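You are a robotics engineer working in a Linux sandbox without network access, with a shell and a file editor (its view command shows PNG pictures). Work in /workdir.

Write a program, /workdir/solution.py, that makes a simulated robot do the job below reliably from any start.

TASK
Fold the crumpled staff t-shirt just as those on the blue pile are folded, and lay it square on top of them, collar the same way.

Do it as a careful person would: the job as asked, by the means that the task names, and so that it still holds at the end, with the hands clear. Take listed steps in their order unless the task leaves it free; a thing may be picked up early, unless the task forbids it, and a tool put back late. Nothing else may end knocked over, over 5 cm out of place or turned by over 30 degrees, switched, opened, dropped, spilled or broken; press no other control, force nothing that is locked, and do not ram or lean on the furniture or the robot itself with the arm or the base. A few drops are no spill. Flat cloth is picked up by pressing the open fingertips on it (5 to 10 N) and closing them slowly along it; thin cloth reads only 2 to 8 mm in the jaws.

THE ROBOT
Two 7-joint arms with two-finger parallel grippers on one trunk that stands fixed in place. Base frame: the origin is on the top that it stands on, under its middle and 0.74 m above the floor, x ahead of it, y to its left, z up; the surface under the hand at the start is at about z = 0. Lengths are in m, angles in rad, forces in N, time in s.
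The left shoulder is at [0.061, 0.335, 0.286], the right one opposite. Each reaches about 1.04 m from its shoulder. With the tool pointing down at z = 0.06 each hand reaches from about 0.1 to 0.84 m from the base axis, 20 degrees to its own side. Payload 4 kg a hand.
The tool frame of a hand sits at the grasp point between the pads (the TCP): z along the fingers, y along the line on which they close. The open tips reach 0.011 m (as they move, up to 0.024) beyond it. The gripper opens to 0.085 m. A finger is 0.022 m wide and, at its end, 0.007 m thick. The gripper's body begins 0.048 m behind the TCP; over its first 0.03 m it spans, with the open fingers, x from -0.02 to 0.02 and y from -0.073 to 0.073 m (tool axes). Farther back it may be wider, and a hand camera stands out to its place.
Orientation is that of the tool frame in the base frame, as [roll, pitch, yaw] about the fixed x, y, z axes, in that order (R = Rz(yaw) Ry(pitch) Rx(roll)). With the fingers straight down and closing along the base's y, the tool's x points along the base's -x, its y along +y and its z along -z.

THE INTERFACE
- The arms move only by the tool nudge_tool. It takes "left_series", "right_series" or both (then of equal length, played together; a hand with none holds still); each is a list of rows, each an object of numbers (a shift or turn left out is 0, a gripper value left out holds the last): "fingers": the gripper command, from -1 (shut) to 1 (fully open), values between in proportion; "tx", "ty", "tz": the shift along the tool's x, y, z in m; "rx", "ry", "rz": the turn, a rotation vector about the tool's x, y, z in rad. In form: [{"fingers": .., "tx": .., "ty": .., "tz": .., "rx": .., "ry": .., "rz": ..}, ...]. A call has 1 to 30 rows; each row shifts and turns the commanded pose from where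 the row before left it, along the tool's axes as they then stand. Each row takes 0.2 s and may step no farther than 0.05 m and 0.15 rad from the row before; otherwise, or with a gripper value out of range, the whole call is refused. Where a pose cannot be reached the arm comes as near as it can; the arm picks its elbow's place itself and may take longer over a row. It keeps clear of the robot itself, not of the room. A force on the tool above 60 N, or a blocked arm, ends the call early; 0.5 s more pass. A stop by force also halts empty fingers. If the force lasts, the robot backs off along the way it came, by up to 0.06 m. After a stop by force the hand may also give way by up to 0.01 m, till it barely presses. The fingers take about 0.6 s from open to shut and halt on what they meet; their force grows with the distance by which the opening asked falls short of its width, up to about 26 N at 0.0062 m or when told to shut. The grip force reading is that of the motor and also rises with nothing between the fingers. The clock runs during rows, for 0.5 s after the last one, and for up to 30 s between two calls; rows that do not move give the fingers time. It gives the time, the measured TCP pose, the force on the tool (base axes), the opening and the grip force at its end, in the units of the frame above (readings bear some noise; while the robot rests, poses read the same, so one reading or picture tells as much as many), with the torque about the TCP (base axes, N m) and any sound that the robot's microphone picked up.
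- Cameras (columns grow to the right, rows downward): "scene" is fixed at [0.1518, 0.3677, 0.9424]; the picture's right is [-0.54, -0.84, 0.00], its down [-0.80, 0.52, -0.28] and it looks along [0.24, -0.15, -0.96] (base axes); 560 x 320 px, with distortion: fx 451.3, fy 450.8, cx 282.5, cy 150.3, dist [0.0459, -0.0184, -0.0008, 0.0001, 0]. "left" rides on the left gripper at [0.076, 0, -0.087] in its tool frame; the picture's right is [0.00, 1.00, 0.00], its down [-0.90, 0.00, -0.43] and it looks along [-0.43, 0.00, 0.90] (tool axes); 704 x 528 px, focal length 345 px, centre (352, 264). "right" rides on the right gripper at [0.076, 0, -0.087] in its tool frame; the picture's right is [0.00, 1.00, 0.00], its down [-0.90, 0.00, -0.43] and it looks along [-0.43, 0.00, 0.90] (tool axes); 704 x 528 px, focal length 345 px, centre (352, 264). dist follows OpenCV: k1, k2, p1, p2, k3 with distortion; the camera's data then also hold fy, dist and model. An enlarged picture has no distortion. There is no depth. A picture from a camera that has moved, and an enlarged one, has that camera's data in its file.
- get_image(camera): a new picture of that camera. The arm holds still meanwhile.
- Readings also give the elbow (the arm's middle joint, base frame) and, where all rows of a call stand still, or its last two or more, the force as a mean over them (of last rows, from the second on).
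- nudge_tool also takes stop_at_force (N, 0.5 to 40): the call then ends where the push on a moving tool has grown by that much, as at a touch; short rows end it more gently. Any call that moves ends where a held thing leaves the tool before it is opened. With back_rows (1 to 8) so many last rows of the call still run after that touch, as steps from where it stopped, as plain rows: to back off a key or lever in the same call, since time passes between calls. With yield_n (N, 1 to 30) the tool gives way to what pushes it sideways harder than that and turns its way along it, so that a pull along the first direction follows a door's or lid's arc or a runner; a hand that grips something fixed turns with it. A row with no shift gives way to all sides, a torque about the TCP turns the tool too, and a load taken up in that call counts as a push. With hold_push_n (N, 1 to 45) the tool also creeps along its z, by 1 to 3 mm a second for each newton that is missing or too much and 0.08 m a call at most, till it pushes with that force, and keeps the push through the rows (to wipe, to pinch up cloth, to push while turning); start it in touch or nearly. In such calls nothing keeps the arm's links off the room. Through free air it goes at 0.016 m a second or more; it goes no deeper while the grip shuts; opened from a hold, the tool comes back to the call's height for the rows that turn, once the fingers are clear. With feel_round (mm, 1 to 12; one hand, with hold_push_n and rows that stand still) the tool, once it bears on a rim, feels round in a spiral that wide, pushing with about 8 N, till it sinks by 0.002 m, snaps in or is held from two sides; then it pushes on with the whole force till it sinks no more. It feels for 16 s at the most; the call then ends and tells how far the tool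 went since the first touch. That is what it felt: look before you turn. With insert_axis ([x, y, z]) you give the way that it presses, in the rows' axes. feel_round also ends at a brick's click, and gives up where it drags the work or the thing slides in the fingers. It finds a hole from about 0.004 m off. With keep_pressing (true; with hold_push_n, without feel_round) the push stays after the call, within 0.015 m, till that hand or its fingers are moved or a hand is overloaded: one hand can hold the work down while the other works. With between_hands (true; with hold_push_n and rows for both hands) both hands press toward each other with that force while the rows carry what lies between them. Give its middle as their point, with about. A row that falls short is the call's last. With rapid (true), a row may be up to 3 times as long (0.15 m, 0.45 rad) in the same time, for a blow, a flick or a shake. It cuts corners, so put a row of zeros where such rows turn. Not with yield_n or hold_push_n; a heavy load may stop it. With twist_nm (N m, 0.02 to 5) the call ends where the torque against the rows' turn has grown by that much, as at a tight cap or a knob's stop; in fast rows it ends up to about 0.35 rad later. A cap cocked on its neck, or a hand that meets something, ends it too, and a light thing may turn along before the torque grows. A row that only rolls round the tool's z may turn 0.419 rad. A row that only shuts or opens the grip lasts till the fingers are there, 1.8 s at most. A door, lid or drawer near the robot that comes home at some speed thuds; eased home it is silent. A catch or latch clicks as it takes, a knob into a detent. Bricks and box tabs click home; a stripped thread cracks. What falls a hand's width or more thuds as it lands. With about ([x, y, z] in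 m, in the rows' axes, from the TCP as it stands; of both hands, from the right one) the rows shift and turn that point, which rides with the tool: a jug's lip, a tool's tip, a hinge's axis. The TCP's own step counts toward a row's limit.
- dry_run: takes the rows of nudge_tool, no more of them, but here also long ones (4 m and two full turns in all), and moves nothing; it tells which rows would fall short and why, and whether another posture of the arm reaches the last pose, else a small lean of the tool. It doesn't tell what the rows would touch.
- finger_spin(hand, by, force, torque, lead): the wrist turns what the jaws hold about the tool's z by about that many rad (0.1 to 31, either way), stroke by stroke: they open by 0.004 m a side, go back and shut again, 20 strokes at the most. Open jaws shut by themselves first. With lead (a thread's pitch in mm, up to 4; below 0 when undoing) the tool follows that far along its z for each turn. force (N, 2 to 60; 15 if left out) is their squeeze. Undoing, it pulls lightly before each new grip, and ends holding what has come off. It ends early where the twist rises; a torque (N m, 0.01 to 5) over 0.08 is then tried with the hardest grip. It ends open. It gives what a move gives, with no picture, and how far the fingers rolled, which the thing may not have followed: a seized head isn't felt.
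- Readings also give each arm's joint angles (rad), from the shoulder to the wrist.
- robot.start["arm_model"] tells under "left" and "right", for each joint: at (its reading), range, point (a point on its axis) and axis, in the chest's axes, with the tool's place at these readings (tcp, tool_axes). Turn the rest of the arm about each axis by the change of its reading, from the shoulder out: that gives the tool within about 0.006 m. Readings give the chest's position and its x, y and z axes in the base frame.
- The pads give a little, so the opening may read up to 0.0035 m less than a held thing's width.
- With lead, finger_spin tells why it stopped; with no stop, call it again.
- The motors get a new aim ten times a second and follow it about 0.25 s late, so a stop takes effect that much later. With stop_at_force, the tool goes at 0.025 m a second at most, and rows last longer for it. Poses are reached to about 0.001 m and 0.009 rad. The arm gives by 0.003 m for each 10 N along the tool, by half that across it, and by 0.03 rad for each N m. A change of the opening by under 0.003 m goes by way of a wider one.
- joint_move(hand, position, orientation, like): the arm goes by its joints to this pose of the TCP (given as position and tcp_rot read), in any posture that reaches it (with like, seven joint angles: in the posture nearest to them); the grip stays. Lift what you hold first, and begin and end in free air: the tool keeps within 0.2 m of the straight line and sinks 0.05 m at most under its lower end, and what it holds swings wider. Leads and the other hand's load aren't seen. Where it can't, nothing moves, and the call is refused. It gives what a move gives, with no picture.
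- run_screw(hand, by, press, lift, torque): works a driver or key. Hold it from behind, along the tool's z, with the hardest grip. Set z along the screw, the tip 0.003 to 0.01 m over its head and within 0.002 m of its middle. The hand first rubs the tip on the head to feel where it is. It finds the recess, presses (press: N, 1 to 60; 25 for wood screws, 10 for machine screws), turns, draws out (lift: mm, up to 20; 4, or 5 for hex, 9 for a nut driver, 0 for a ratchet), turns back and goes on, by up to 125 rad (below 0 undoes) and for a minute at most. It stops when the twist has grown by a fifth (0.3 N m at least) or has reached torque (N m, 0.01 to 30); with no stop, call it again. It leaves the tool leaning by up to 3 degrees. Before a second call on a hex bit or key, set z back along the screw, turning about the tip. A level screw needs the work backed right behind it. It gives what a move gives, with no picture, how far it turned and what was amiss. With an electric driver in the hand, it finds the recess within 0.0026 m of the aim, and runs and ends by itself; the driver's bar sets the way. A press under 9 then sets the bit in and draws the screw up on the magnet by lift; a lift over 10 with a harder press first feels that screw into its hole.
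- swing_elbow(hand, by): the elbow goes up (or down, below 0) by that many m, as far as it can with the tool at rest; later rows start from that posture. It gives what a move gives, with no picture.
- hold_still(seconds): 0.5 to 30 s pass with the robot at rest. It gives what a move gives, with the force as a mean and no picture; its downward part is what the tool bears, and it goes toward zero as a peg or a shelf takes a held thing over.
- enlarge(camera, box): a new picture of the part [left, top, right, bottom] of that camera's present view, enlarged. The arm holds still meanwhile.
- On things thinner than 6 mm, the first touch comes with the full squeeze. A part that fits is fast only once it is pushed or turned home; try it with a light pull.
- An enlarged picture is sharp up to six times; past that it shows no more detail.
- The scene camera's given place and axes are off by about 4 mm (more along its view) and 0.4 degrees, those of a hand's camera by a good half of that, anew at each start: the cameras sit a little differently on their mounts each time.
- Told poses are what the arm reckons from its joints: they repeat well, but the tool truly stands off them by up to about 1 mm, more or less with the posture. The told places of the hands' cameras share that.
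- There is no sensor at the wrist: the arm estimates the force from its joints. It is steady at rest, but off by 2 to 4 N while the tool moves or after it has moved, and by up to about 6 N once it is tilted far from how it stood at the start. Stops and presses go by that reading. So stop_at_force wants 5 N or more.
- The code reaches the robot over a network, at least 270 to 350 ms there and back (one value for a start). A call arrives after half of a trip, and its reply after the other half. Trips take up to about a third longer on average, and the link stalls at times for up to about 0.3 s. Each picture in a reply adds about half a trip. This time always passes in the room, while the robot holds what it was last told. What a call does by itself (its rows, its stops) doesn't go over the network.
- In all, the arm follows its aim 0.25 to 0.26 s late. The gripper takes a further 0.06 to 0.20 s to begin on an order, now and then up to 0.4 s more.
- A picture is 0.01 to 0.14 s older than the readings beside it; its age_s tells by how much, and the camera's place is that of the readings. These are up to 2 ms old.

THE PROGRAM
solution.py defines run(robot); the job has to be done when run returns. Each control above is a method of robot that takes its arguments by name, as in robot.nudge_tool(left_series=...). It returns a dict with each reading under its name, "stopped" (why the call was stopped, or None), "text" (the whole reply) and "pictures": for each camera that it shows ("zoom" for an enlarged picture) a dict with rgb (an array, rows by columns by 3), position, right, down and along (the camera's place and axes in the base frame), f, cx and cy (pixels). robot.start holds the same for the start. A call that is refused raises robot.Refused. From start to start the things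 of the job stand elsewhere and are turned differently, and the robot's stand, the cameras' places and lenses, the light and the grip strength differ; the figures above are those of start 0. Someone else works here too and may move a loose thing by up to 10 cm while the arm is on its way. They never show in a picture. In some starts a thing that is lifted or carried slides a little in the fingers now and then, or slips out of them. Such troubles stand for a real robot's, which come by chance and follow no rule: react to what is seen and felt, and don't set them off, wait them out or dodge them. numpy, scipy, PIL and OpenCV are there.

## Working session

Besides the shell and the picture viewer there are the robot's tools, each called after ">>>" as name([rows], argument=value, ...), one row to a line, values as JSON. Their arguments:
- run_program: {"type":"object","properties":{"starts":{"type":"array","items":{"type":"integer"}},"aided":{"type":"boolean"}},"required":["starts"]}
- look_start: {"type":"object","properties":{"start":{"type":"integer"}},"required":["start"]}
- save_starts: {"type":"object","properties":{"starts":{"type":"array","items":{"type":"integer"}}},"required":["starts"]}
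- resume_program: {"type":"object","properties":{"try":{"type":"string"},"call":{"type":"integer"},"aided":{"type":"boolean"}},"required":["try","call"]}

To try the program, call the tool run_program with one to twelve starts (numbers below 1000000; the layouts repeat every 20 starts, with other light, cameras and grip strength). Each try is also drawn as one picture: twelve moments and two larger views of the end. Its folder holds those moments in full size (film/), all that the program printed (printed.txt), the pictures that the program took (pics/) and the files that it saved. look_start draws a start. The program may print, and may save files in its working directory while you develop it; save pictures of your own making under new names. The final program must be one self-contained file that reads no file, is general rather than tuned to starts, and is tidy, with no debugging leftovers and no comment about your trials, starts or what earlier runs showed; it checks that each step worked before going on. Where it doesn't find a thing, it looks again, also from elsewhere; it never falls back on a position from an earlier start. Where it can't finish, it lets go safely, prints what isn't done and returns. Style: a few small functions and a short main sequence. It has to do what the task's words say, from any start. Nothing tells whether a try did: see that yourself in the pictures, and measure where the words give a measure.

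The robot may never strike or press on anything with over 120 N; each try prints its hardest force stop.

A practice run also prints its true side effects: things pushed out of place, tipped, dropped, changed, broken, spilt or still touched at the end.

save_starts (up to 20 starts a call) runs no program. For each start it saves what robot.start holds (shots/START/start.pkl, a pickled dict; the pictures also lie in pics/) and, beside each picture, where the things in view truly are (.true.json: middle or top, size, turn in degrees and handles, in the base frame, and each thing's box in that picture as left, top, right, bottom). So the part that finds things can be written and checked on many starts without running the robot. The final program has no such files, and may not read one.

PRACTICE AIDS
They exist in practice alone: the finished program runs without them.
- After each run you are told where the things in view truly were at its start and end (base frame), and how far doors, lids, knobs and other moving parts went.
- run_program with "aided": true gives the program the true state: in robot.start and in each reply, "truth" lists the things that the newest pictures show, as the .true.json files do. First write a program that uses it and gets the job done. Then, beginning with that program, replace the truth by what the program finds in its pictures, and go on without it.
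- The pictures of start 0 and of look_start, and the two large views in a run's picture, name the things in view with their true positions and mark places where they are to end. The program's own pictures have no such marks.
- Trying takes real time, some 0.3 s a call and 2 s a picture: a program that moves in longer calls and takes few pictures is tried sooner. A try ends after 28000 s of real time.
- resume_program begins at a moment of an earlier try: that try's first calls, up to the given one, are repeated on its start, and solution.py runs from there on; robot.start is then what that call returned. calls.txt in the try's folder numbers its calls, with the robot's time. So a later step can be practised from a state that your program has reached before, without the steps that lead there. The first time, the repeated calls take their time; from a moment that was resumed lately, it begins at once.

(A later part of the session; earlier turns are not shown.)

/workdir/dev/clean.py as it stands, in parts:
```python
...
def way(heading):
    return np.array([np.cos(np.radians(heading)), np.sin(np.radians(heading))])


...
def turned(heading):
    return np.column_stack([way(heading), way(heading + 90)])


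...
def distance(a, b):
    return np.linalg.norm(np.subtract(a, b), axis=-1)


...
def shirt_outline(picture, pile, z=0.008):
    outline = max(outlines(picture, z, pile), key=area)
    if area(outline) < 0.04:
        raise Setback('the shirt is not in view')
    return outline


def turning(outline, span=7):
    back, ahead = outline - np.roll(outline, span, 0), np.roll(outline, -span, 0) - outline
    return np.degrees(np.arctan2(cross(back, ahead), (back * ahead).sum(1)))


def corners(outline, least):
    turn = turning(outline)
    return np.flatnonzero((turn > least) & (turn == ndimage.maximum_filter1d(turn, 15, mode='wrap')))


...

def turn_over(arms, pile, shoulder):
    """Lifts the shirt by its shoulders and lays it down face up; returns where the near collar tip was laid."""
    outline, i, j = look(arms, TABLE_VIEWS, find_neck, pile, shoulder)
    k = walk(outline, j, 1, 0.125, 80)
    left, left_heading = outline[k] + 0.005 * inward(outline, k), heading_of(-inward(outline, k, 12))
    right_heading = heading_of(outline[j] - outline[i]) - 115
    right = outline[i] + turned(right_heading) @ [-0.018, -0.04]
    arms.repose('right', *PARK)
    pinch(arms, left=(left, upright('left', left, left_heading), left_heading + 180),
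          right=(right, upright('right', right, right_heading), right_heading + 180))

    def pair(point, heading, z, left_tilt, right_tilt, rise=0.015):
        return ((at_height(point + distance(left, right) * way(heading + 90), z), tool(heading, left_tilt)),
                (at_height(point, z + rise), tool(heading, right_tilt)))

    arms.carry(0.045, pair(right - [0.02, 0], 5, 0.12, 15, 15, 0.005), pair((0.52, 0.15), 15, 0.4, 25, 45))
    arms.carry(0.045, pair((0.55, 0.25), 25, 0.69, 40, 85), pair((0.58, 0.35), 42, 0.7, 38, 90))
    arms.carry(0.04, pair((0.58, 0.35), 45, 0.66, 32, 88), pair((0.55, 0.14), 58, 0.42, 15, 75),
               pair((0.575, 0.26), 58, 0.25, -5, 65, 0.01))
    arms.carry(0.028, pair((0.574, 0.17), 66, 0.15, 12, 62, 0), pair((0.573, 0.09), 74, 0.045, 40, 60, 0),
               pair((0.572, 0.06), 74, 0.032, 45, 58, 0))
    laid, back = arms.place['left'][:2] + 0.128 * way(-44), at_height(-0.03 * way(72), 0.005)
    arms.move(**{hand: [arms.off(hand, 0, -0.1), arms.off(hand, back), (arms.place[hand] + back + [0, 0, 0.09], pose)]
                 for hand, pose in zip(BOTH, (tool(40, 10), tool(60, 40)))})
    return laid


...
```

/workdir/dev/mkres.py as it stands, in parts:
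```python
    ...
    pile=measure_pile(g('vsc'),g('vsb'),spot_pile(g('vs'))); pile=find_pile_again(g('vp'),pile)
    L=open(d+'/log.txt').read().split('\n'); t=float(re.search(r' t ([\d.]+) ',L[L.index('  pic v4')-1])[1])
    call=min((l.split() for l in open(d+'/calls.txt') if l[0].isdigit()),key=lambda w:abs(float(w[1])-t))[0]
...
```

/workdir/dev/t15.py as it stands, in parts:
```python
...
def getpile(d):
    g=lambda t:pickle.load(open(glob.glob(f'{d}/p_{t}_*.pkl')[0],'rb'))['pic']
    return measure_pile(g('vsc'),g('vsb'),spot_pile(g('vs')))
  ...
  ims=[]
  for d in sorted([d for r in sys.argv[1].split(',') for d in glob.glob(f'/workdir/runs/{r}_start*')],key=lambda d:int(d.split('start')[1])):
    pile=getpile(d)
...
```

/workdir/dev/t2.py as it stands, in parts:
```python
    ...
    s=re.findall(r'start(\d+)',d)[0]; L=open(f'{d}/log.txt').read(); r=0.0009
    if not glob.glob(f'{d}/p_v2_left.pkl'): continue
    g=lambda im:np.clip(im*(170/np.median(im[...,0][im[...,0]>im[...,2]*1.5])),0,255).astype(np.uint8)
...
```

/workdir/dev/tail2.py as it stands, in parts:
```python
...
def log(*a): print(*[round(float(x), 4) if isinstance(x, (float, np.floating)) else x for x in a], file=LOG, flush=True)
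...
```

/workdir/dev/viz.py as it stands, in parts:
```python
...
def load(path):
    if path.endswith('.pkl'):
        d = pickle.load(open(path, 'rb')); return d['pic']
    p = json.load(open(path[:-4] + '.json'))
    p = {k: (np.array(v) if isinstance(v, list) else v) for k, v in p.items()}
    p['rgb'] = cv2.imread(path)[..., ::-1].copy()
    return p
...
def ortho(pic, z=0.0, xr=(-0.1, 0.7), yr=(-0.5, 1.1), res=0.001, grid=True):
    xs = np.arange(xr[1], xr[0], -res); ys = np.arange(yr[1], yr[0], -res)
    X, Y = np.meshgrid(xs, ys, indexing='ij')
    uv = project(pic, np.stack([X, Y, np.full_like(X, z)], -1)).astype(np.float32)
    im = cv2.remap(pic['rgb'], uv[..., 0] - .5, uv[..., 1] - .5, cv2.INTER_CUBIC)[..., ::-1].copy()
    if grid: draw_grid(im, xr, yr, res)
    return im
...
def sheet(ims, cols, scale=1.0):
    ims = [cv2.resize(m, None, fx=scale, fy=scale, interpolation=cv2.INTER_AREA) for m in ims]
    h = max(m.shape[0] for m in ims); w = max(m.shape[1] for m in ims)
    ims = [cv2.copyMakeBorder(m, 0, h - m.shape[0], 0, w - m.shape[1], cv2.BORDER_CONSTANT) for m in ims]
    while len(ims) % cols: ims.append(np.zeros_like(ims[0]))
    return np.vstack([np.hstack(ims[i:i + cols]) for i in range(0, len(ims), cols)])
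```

View /workdir/dev/o.png

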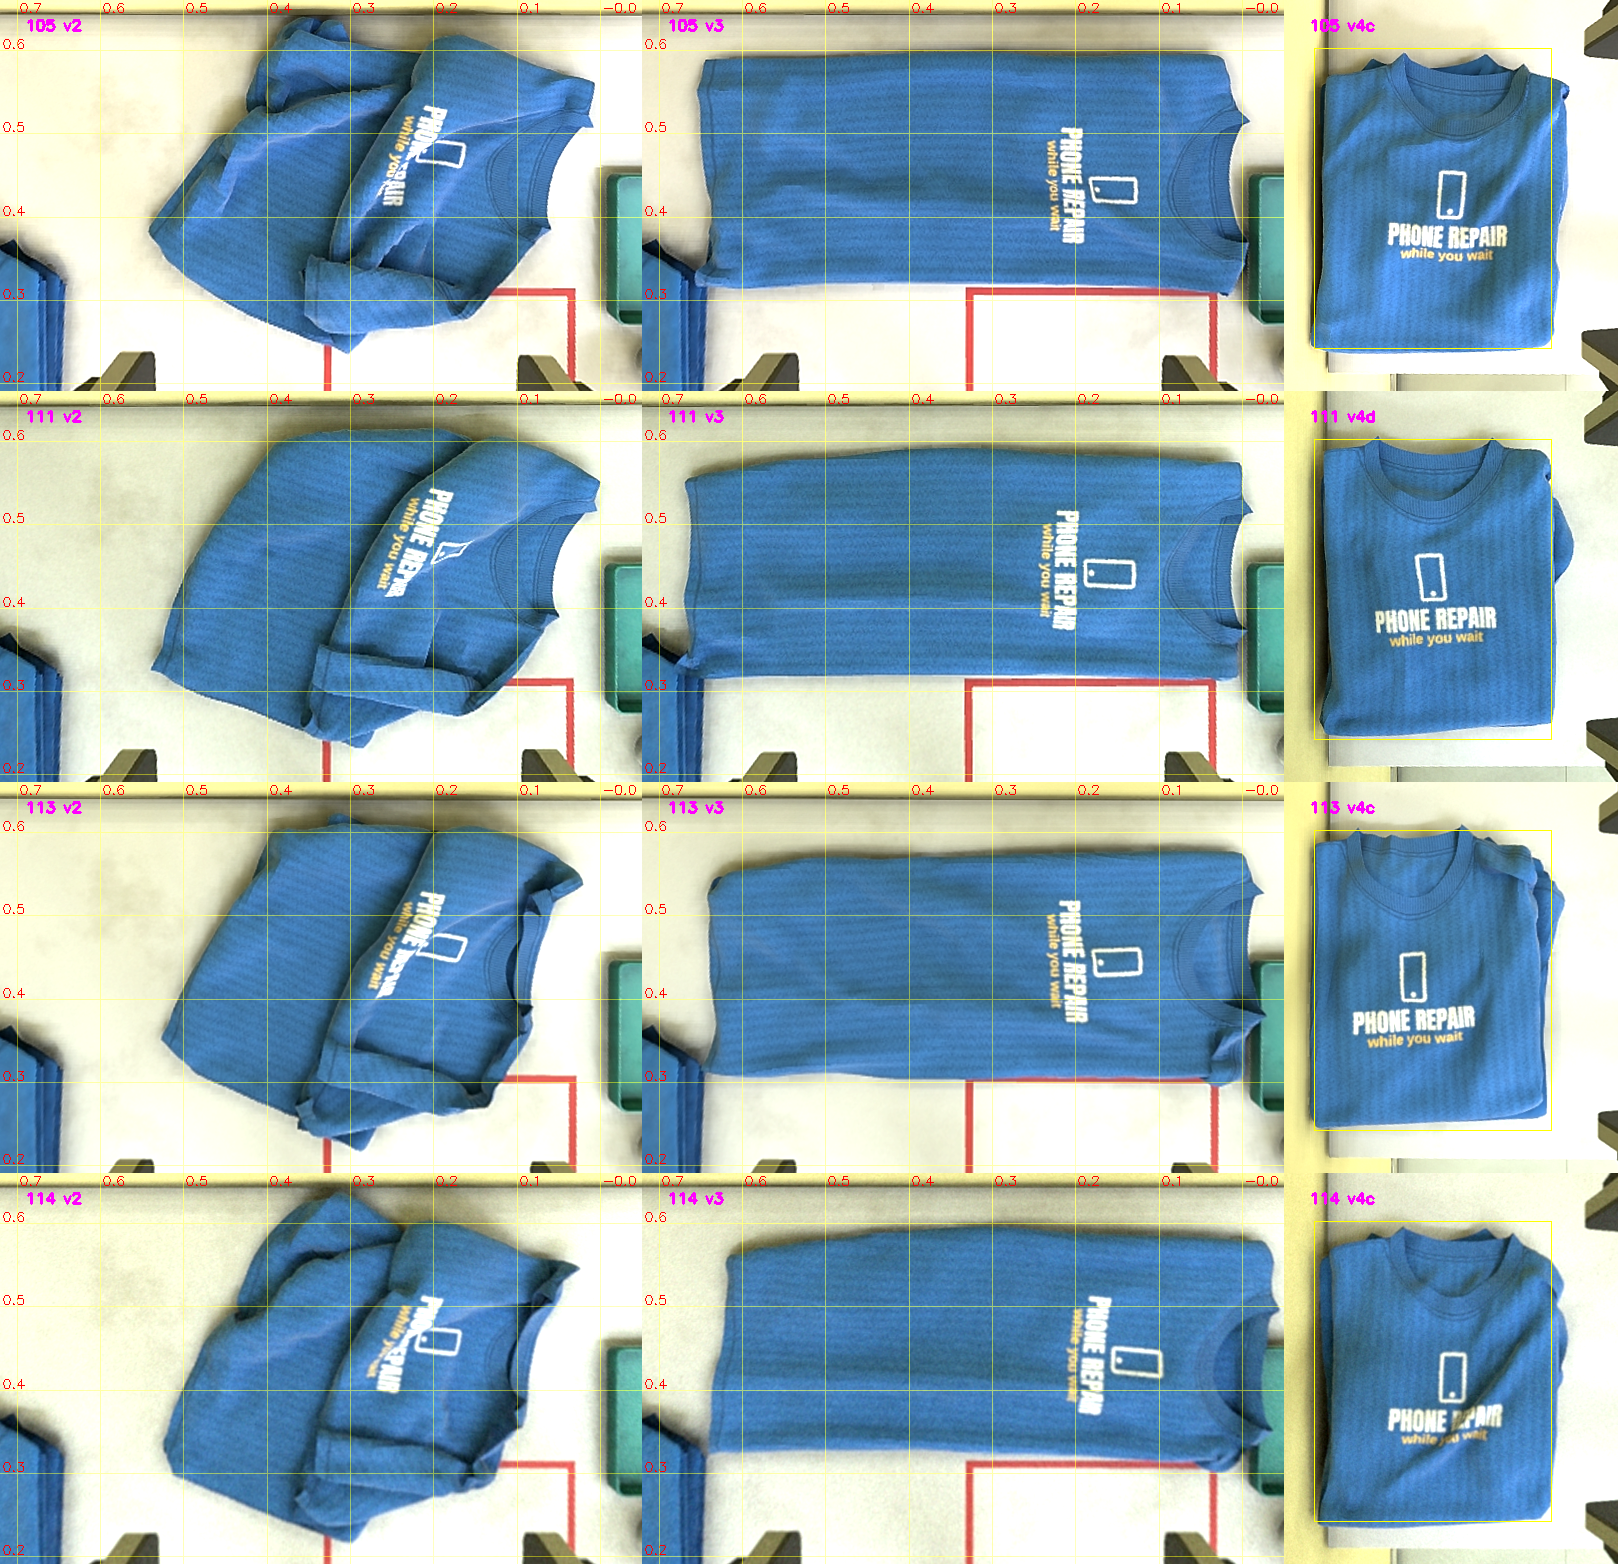

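```bash
cd /workdir/dev; cat > t18.py <<'E'
from t15 import *
ims=[]
for d in sorted([d for r in sys.argv[1].split(',') for d in glob.glob(f'/workdir/runs/{r}_start*')],key=lambda d:int(d.split('start')[1])):
    f=glob.glob(f'{d}/p_v2_left.pkl')
    if not f: continue
    L=[l for l in open(d+'/log.txt') if 'turn_over' in l and '| l' in l and '| r' in l and 'let_go' not in l]
    P=lambda l:[(np.array(eval(m[0])),np.array(eval(m[1])),float(m[2])) for m in re.findall(r'\| [lr] (\[.*?\]) F (\[.*?\]) o ([\d.]+)',l)]
    C=[P(l) for l in L if 'pinch' not in l]
    c=C[-3]; span=np.linalg.norm(c[0][0]-c[1][0]); e=(c[0][0]-c[1][0])/span
    ten=[round(float((x[1][1]-x[0][1])@((x[0][0]-x[1][0])/span))/2,1) for x in C[:-1]]
    pic=pickle.load(open(f[0],'rb'))['pic']
    im=viz.ortho(pic,z=.01,xr=(0.25,0.62),yr=(-.04,.22),res=0.0014,grid=False); b=im[...,0][im[...,0]>im[...,2]*1.5]; im=np.clip(im*(170/np.median(b)),0,255).astype(np.uint8)
    s=d.split('start')[1]
    cv2.putText(im,f'{s} {span*1000:.0f}',(75,15),0,.55,(255,0,255),2); cv2.putText(im,f'{c[0][2]*1000:.1f} {c[1][2]*1000:.1f}',(95,255),0,.5,(255,0,255),2); ims.append(im)
    print(s,round(span,3),c[0][2],c[1][2],ten)
cv2.imwrite('o.png',viz.sheet(ims,10,1))
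E
python3 t18.py 025,026,028,036
```

```text
67 0.297 0.0048 0.004 [3.7, 4.1, 5.8, 3.3]
68 0.291 0.0032 0.0044 [4.0, 4.6, 3.1, 1.5]
69 0.292 0.0032 0.0032 [2.7, 3.4, 2.6, 2.3]
70 0.294 0.0037 0.0064 [5.0, 5.6, 4.0, 5.4]
71 0.293 0.0036 0.0044 [3.9, 2.6, 5.0, 3.8]
72 0.296 0.0032 0.0036 [2.7, 1.7, 4.1, 3.7]
73 0.294 0.0046 0.0034 [0.5, 1.8, 1.4, 1.5]
74 0.293 0.0019 0.0042 [1.7, 3.5, 2.5, 3.0]
75 0.291 0.0045 0.0033 [1.4, 3.0, 2.7, 2.6]
76 0.29 0.0043 0.004 [2.8, 3.4, 3.3, 3.7]
77 0.296 0.0024 0.004 [1.4, 2.7, 3.4, 3.9]
78 0.294 0.0051 0.004 [4.8, 4.2, 3.9, 5.0]
79 0.291 0.0032 0.0047 [3.7, 3.6, 3.1, 1.9]
81 0.274 0.0031 0.006 [1.6, 0.7, 1.3, 0.4]
82 0.294 0.0032 0.0041 [2.0, 1.7, 0.7, 1.5]
83 0.292 0.0037 0.0044 [3.2, 2.6, 2.3, 3.1]
84 0.293 0.0036 0.006 [2.7, 3.1, 3.1, 2.4]
85 0.29 0.002 0.0043 [3.0, 2.3, 1.3, 1.0]
86 0.29 0.0033 0.0056 [1.0, 3.7, 2.7, 2.8]
87 0.293 0.0037 0.0044 [2.2, 3.4, 3.8, 3.4]
88 0.288 0.004 0.004 [4.6, 4.6, 6.1, 6.4]
89 0.295 0.0033 0.0033 [3.1, 3.3, 2.9, 5.4]
90 0.293 0.0028 0.0035 [2.5, 3.5, 3.3, 2.6]
91 0.296 0.0035 0.0035 [2.3, 1.0, 3.0, 2.8]
92 0.29 0.0046 0.0038 [4.5, 5.1, 3.8, 4.6]
93 0.289 0.0043 0.004 [3.2, 3.8, 2.6, 2.7]
94 0.291 0.0032 0.0055 [2.4, 2.5, 3.1, 0.9]
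95 0.294 0.0053 0.0044 [2.9, 1.5, 2.1, 1.5]
96 0.294 0.0049 0.0052 [2.7, 2.6, 3.3, 3.2]
97 0.293 0.0031 0.0055 [2.8, 2.0, 2.6, 1.9]
98 0.291 0.0049 0.0057 [2.5, 3.0, 1.7, 0.7]
99 0.295 0.004 0.0047 [1.5, -0.9, -1.2, 0.8]
101 0.293 0.0032 0.0043 [2.0, 2.2, 3.4, 3.2]
102 0.295 0.0027 0.0043 [2.0, 3.2, 3.3, 2.7]
103 0.294 0.0022 0.0048 [0.3, 1.1, 1.0, 3.3]
104 0.295 0.0031 0.0044 [1.6, 4.8, 5.2, 3.9]
105 0.292 0.0049 0.0046 [4.4, 4.6, 3.4, 2.5]
106 0.294 0.0033 0.006 [3.2, 3.7, 1.9, 1.3]
107 0.294 0.0031 0.0028 [2.2, 4.5, 4.6, 3.2]
108 0.291 0.0043 0.0041 [3.4, 4.7, 5.4, 6.6]
109 0.293 0.0044 0.0036 [4.4, 2.9, 3.6, 2.9]
110 0.291 0.004 0.0043 [4.5, 4.7, 5.2, 5.3]
111 0.291 0.0044 0.004 [4.1, 3.3, 4.7, 3.3]
112 0.292 0.0032 0.004 [0.5, 0.4, -0.3, -0.3]
113 0.296 0.0032 0.0048 [1.1, 0.6, 1.4, 1.7]
114 0.289 0.0032 0.0049 [2.0, 2.9, 4.4, 4.1]
115 0.291 0.0034 0.0046 [4.9, 5.8, 5.3, 5.5]
```

View /workdir/dev/o.png

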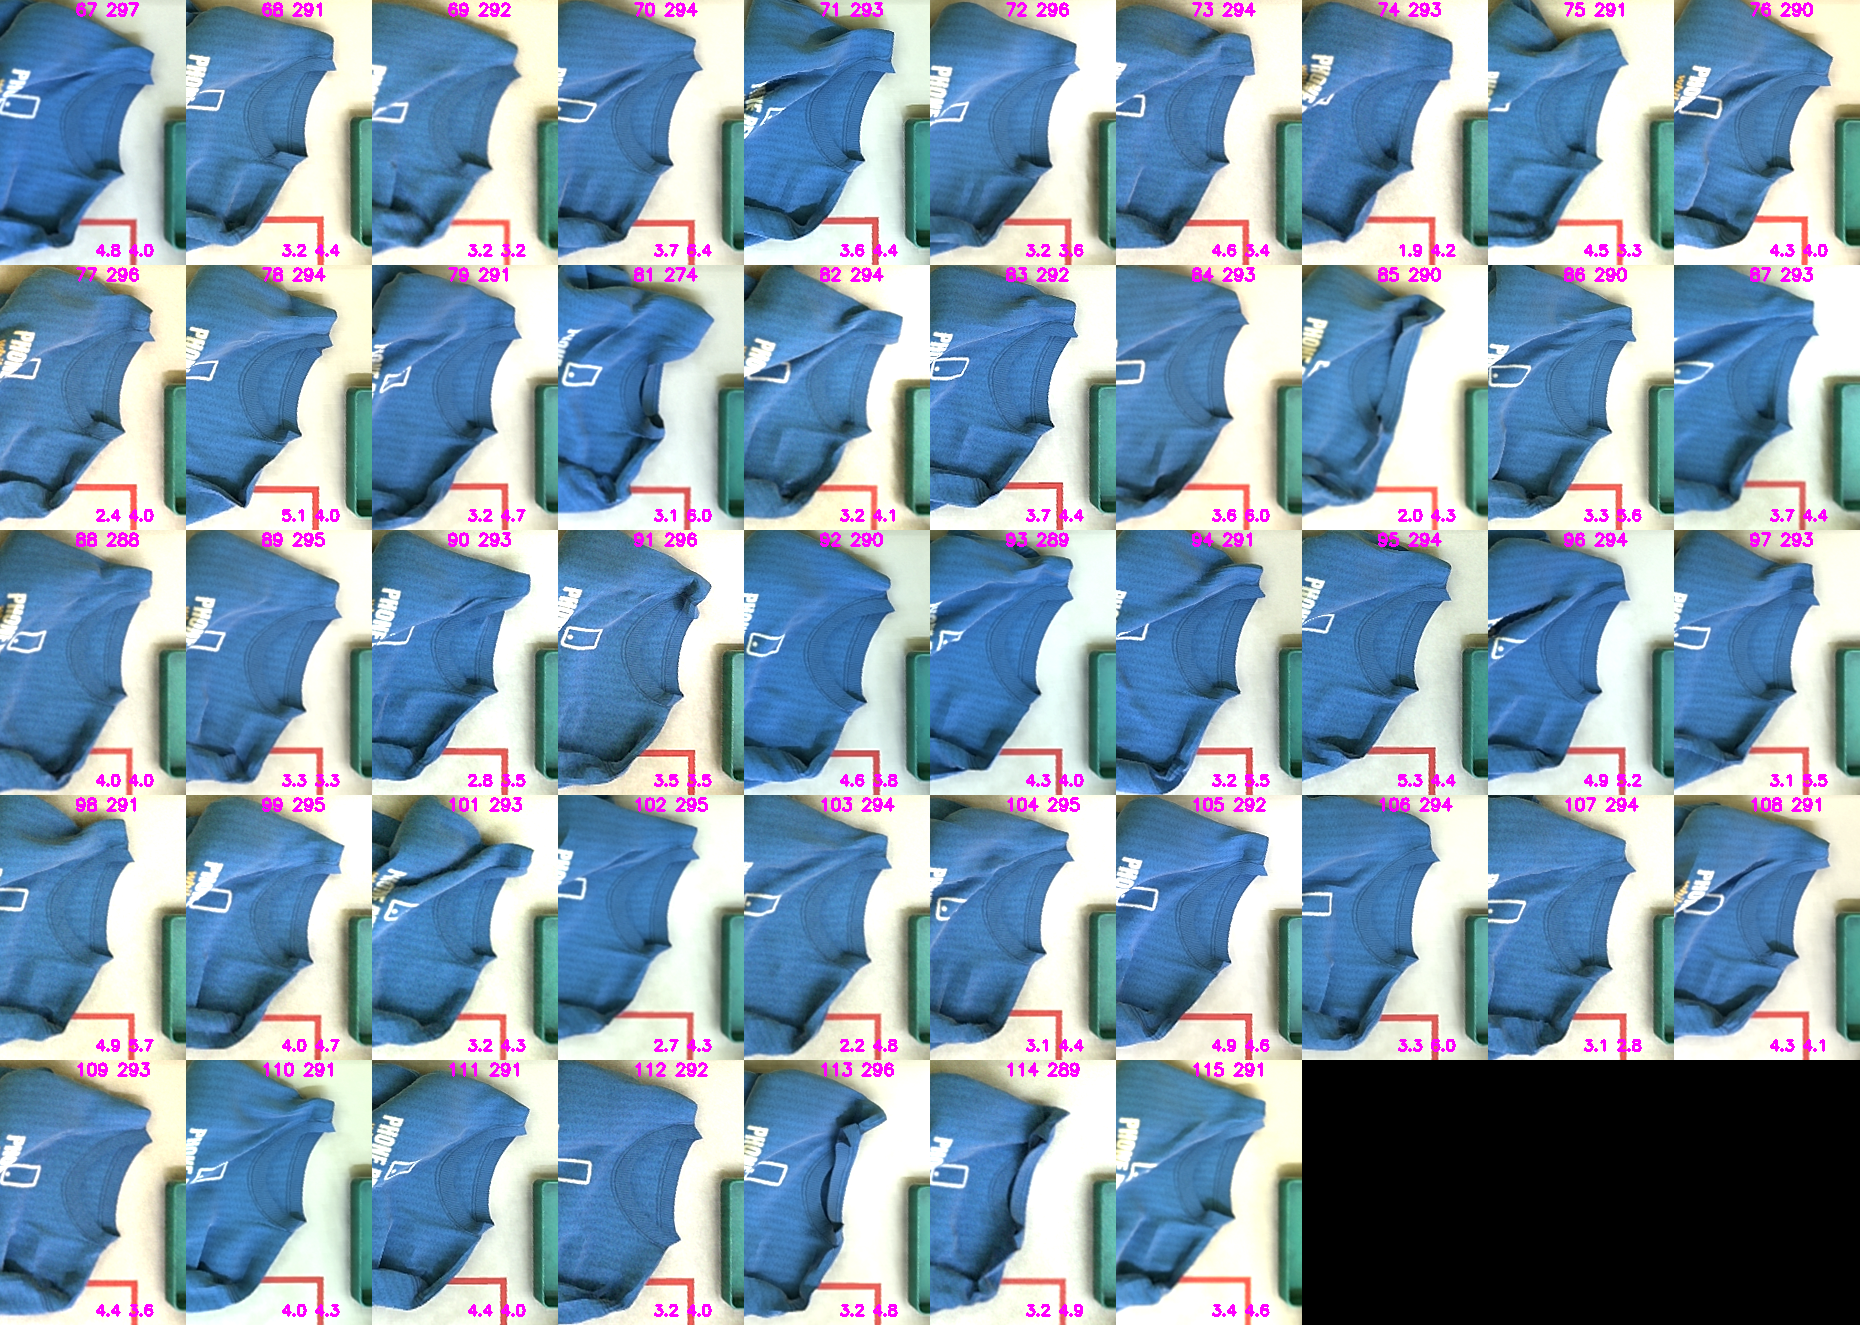

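```bash
cd /workdir/dev; cat > t19.py <<'E'
from t15 import *
def laid_of(d):
    L=[l for l in open(d+'/log.txt') if 'turn_over' in l and '| l' in l and '| r' in l and 'let_go' not in l and 'pinch' not in l]
    return np.array(eval(re.search(r'\| l (\[.*?\])',L[-2])[1]))[:2]+0.128*way(-44)
if __name__=='__main__':
  R=[]
  for d in sorted([d for r in sys.argv[1].split(',') for d in glob.glob(f'/workdir/runs/{r}_start*')],key=lambda d:int(d.split('start')[1])):
    f=glob.glob(f'{d}/p_v2_left.pkl')
    if not f: continue
    pic=pickle.load(open(f[0],'rb'))['pic']; o=shirt_outline(pic,getpile(d)); laid=laid_of(d)
    u,v=((o-laid)@turned(74)).T
    off=distance(o,laid); tips=[k for k in corners(o,50) if off[k]<.055]
    R.append((round(u[abs(v)<0.03].min(),3),round(u[abs(v+.07)<0.01].min(),3),d.split('start')[1],round(off.min(),3),[round(turning(o)[k]) for k in tips]))
  for r in sorted(R): print(*r)
E
python3 t19.py 025,026,028,036 | awk 'NR<5||NR>34'; for s in 113 114; do grep -B2 'pic v2$' ../runs/036_start$s/log.txt | cut -c1-110; grep get_image ../runs/036_start$s/calls.txt | head -9 | tail -3; done
```

```text
-0.009 0.012 99 0.005 [78]
-0.009 0.014 103 0.004 [74]
-0.008 0.013 107 0.003 [71]
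-0.008 0.014 88 0.006 [65]
0.01 0.028 75 0.01 [72]
0.01 0.029 70 0.01 [67]
0.011 0.029 73 0.012 [69]
0.012 0.022 74 0.013 [73]
0.012 0.032 96 0.014 [66]
0.012 0.034 98 0.012 [70]
0.012 0.035 84 0.019 [64]
0.013 0.03 93 0.013 [60]
0.016 0.031 102 0.025 [69]
0.017 0.031 81 0.027 []
0.021 0.038 113 0.028 []
0.031 0.041 114 0.035 []
0.035 0.039 85 0.036 []
  [look/fold_sides] real 737 t 91.8 | r [0.4601, -0.0806, 0.3009] F [0.0, 1.0, -0.5] o 0.038 q [1.2, 0.5, 1.0,
  [look/fold_sides] real 740 t 95.0 | l [0.4798, 0.3219, 0.4608] F [-0.2, 1.0, -1.4] o 0.0851 q [0.1, 0.2, 0.1
  pic v2
24 58.0 s get_image
37 95.3 s get_image
40 115.2 s get_image
  [look/fold_sides] real 691 t 90.5 | r [0.4594, -0.0802, 0.3004] F [0.2, -0.4, -0.5] o 0.0383 q [1.2, 0.5, 1.
  [look/fold_sides] real 695 t 94.4 | l [0.4813, 0.3186, 0.4588] F [-0.6, -1.4, -1.4] o 0.0851 q [0.2, 0.2, 0.
  pic v2
25 57.5 s get_image
37 94.8 s get_image
40 109.4 s get_image
```

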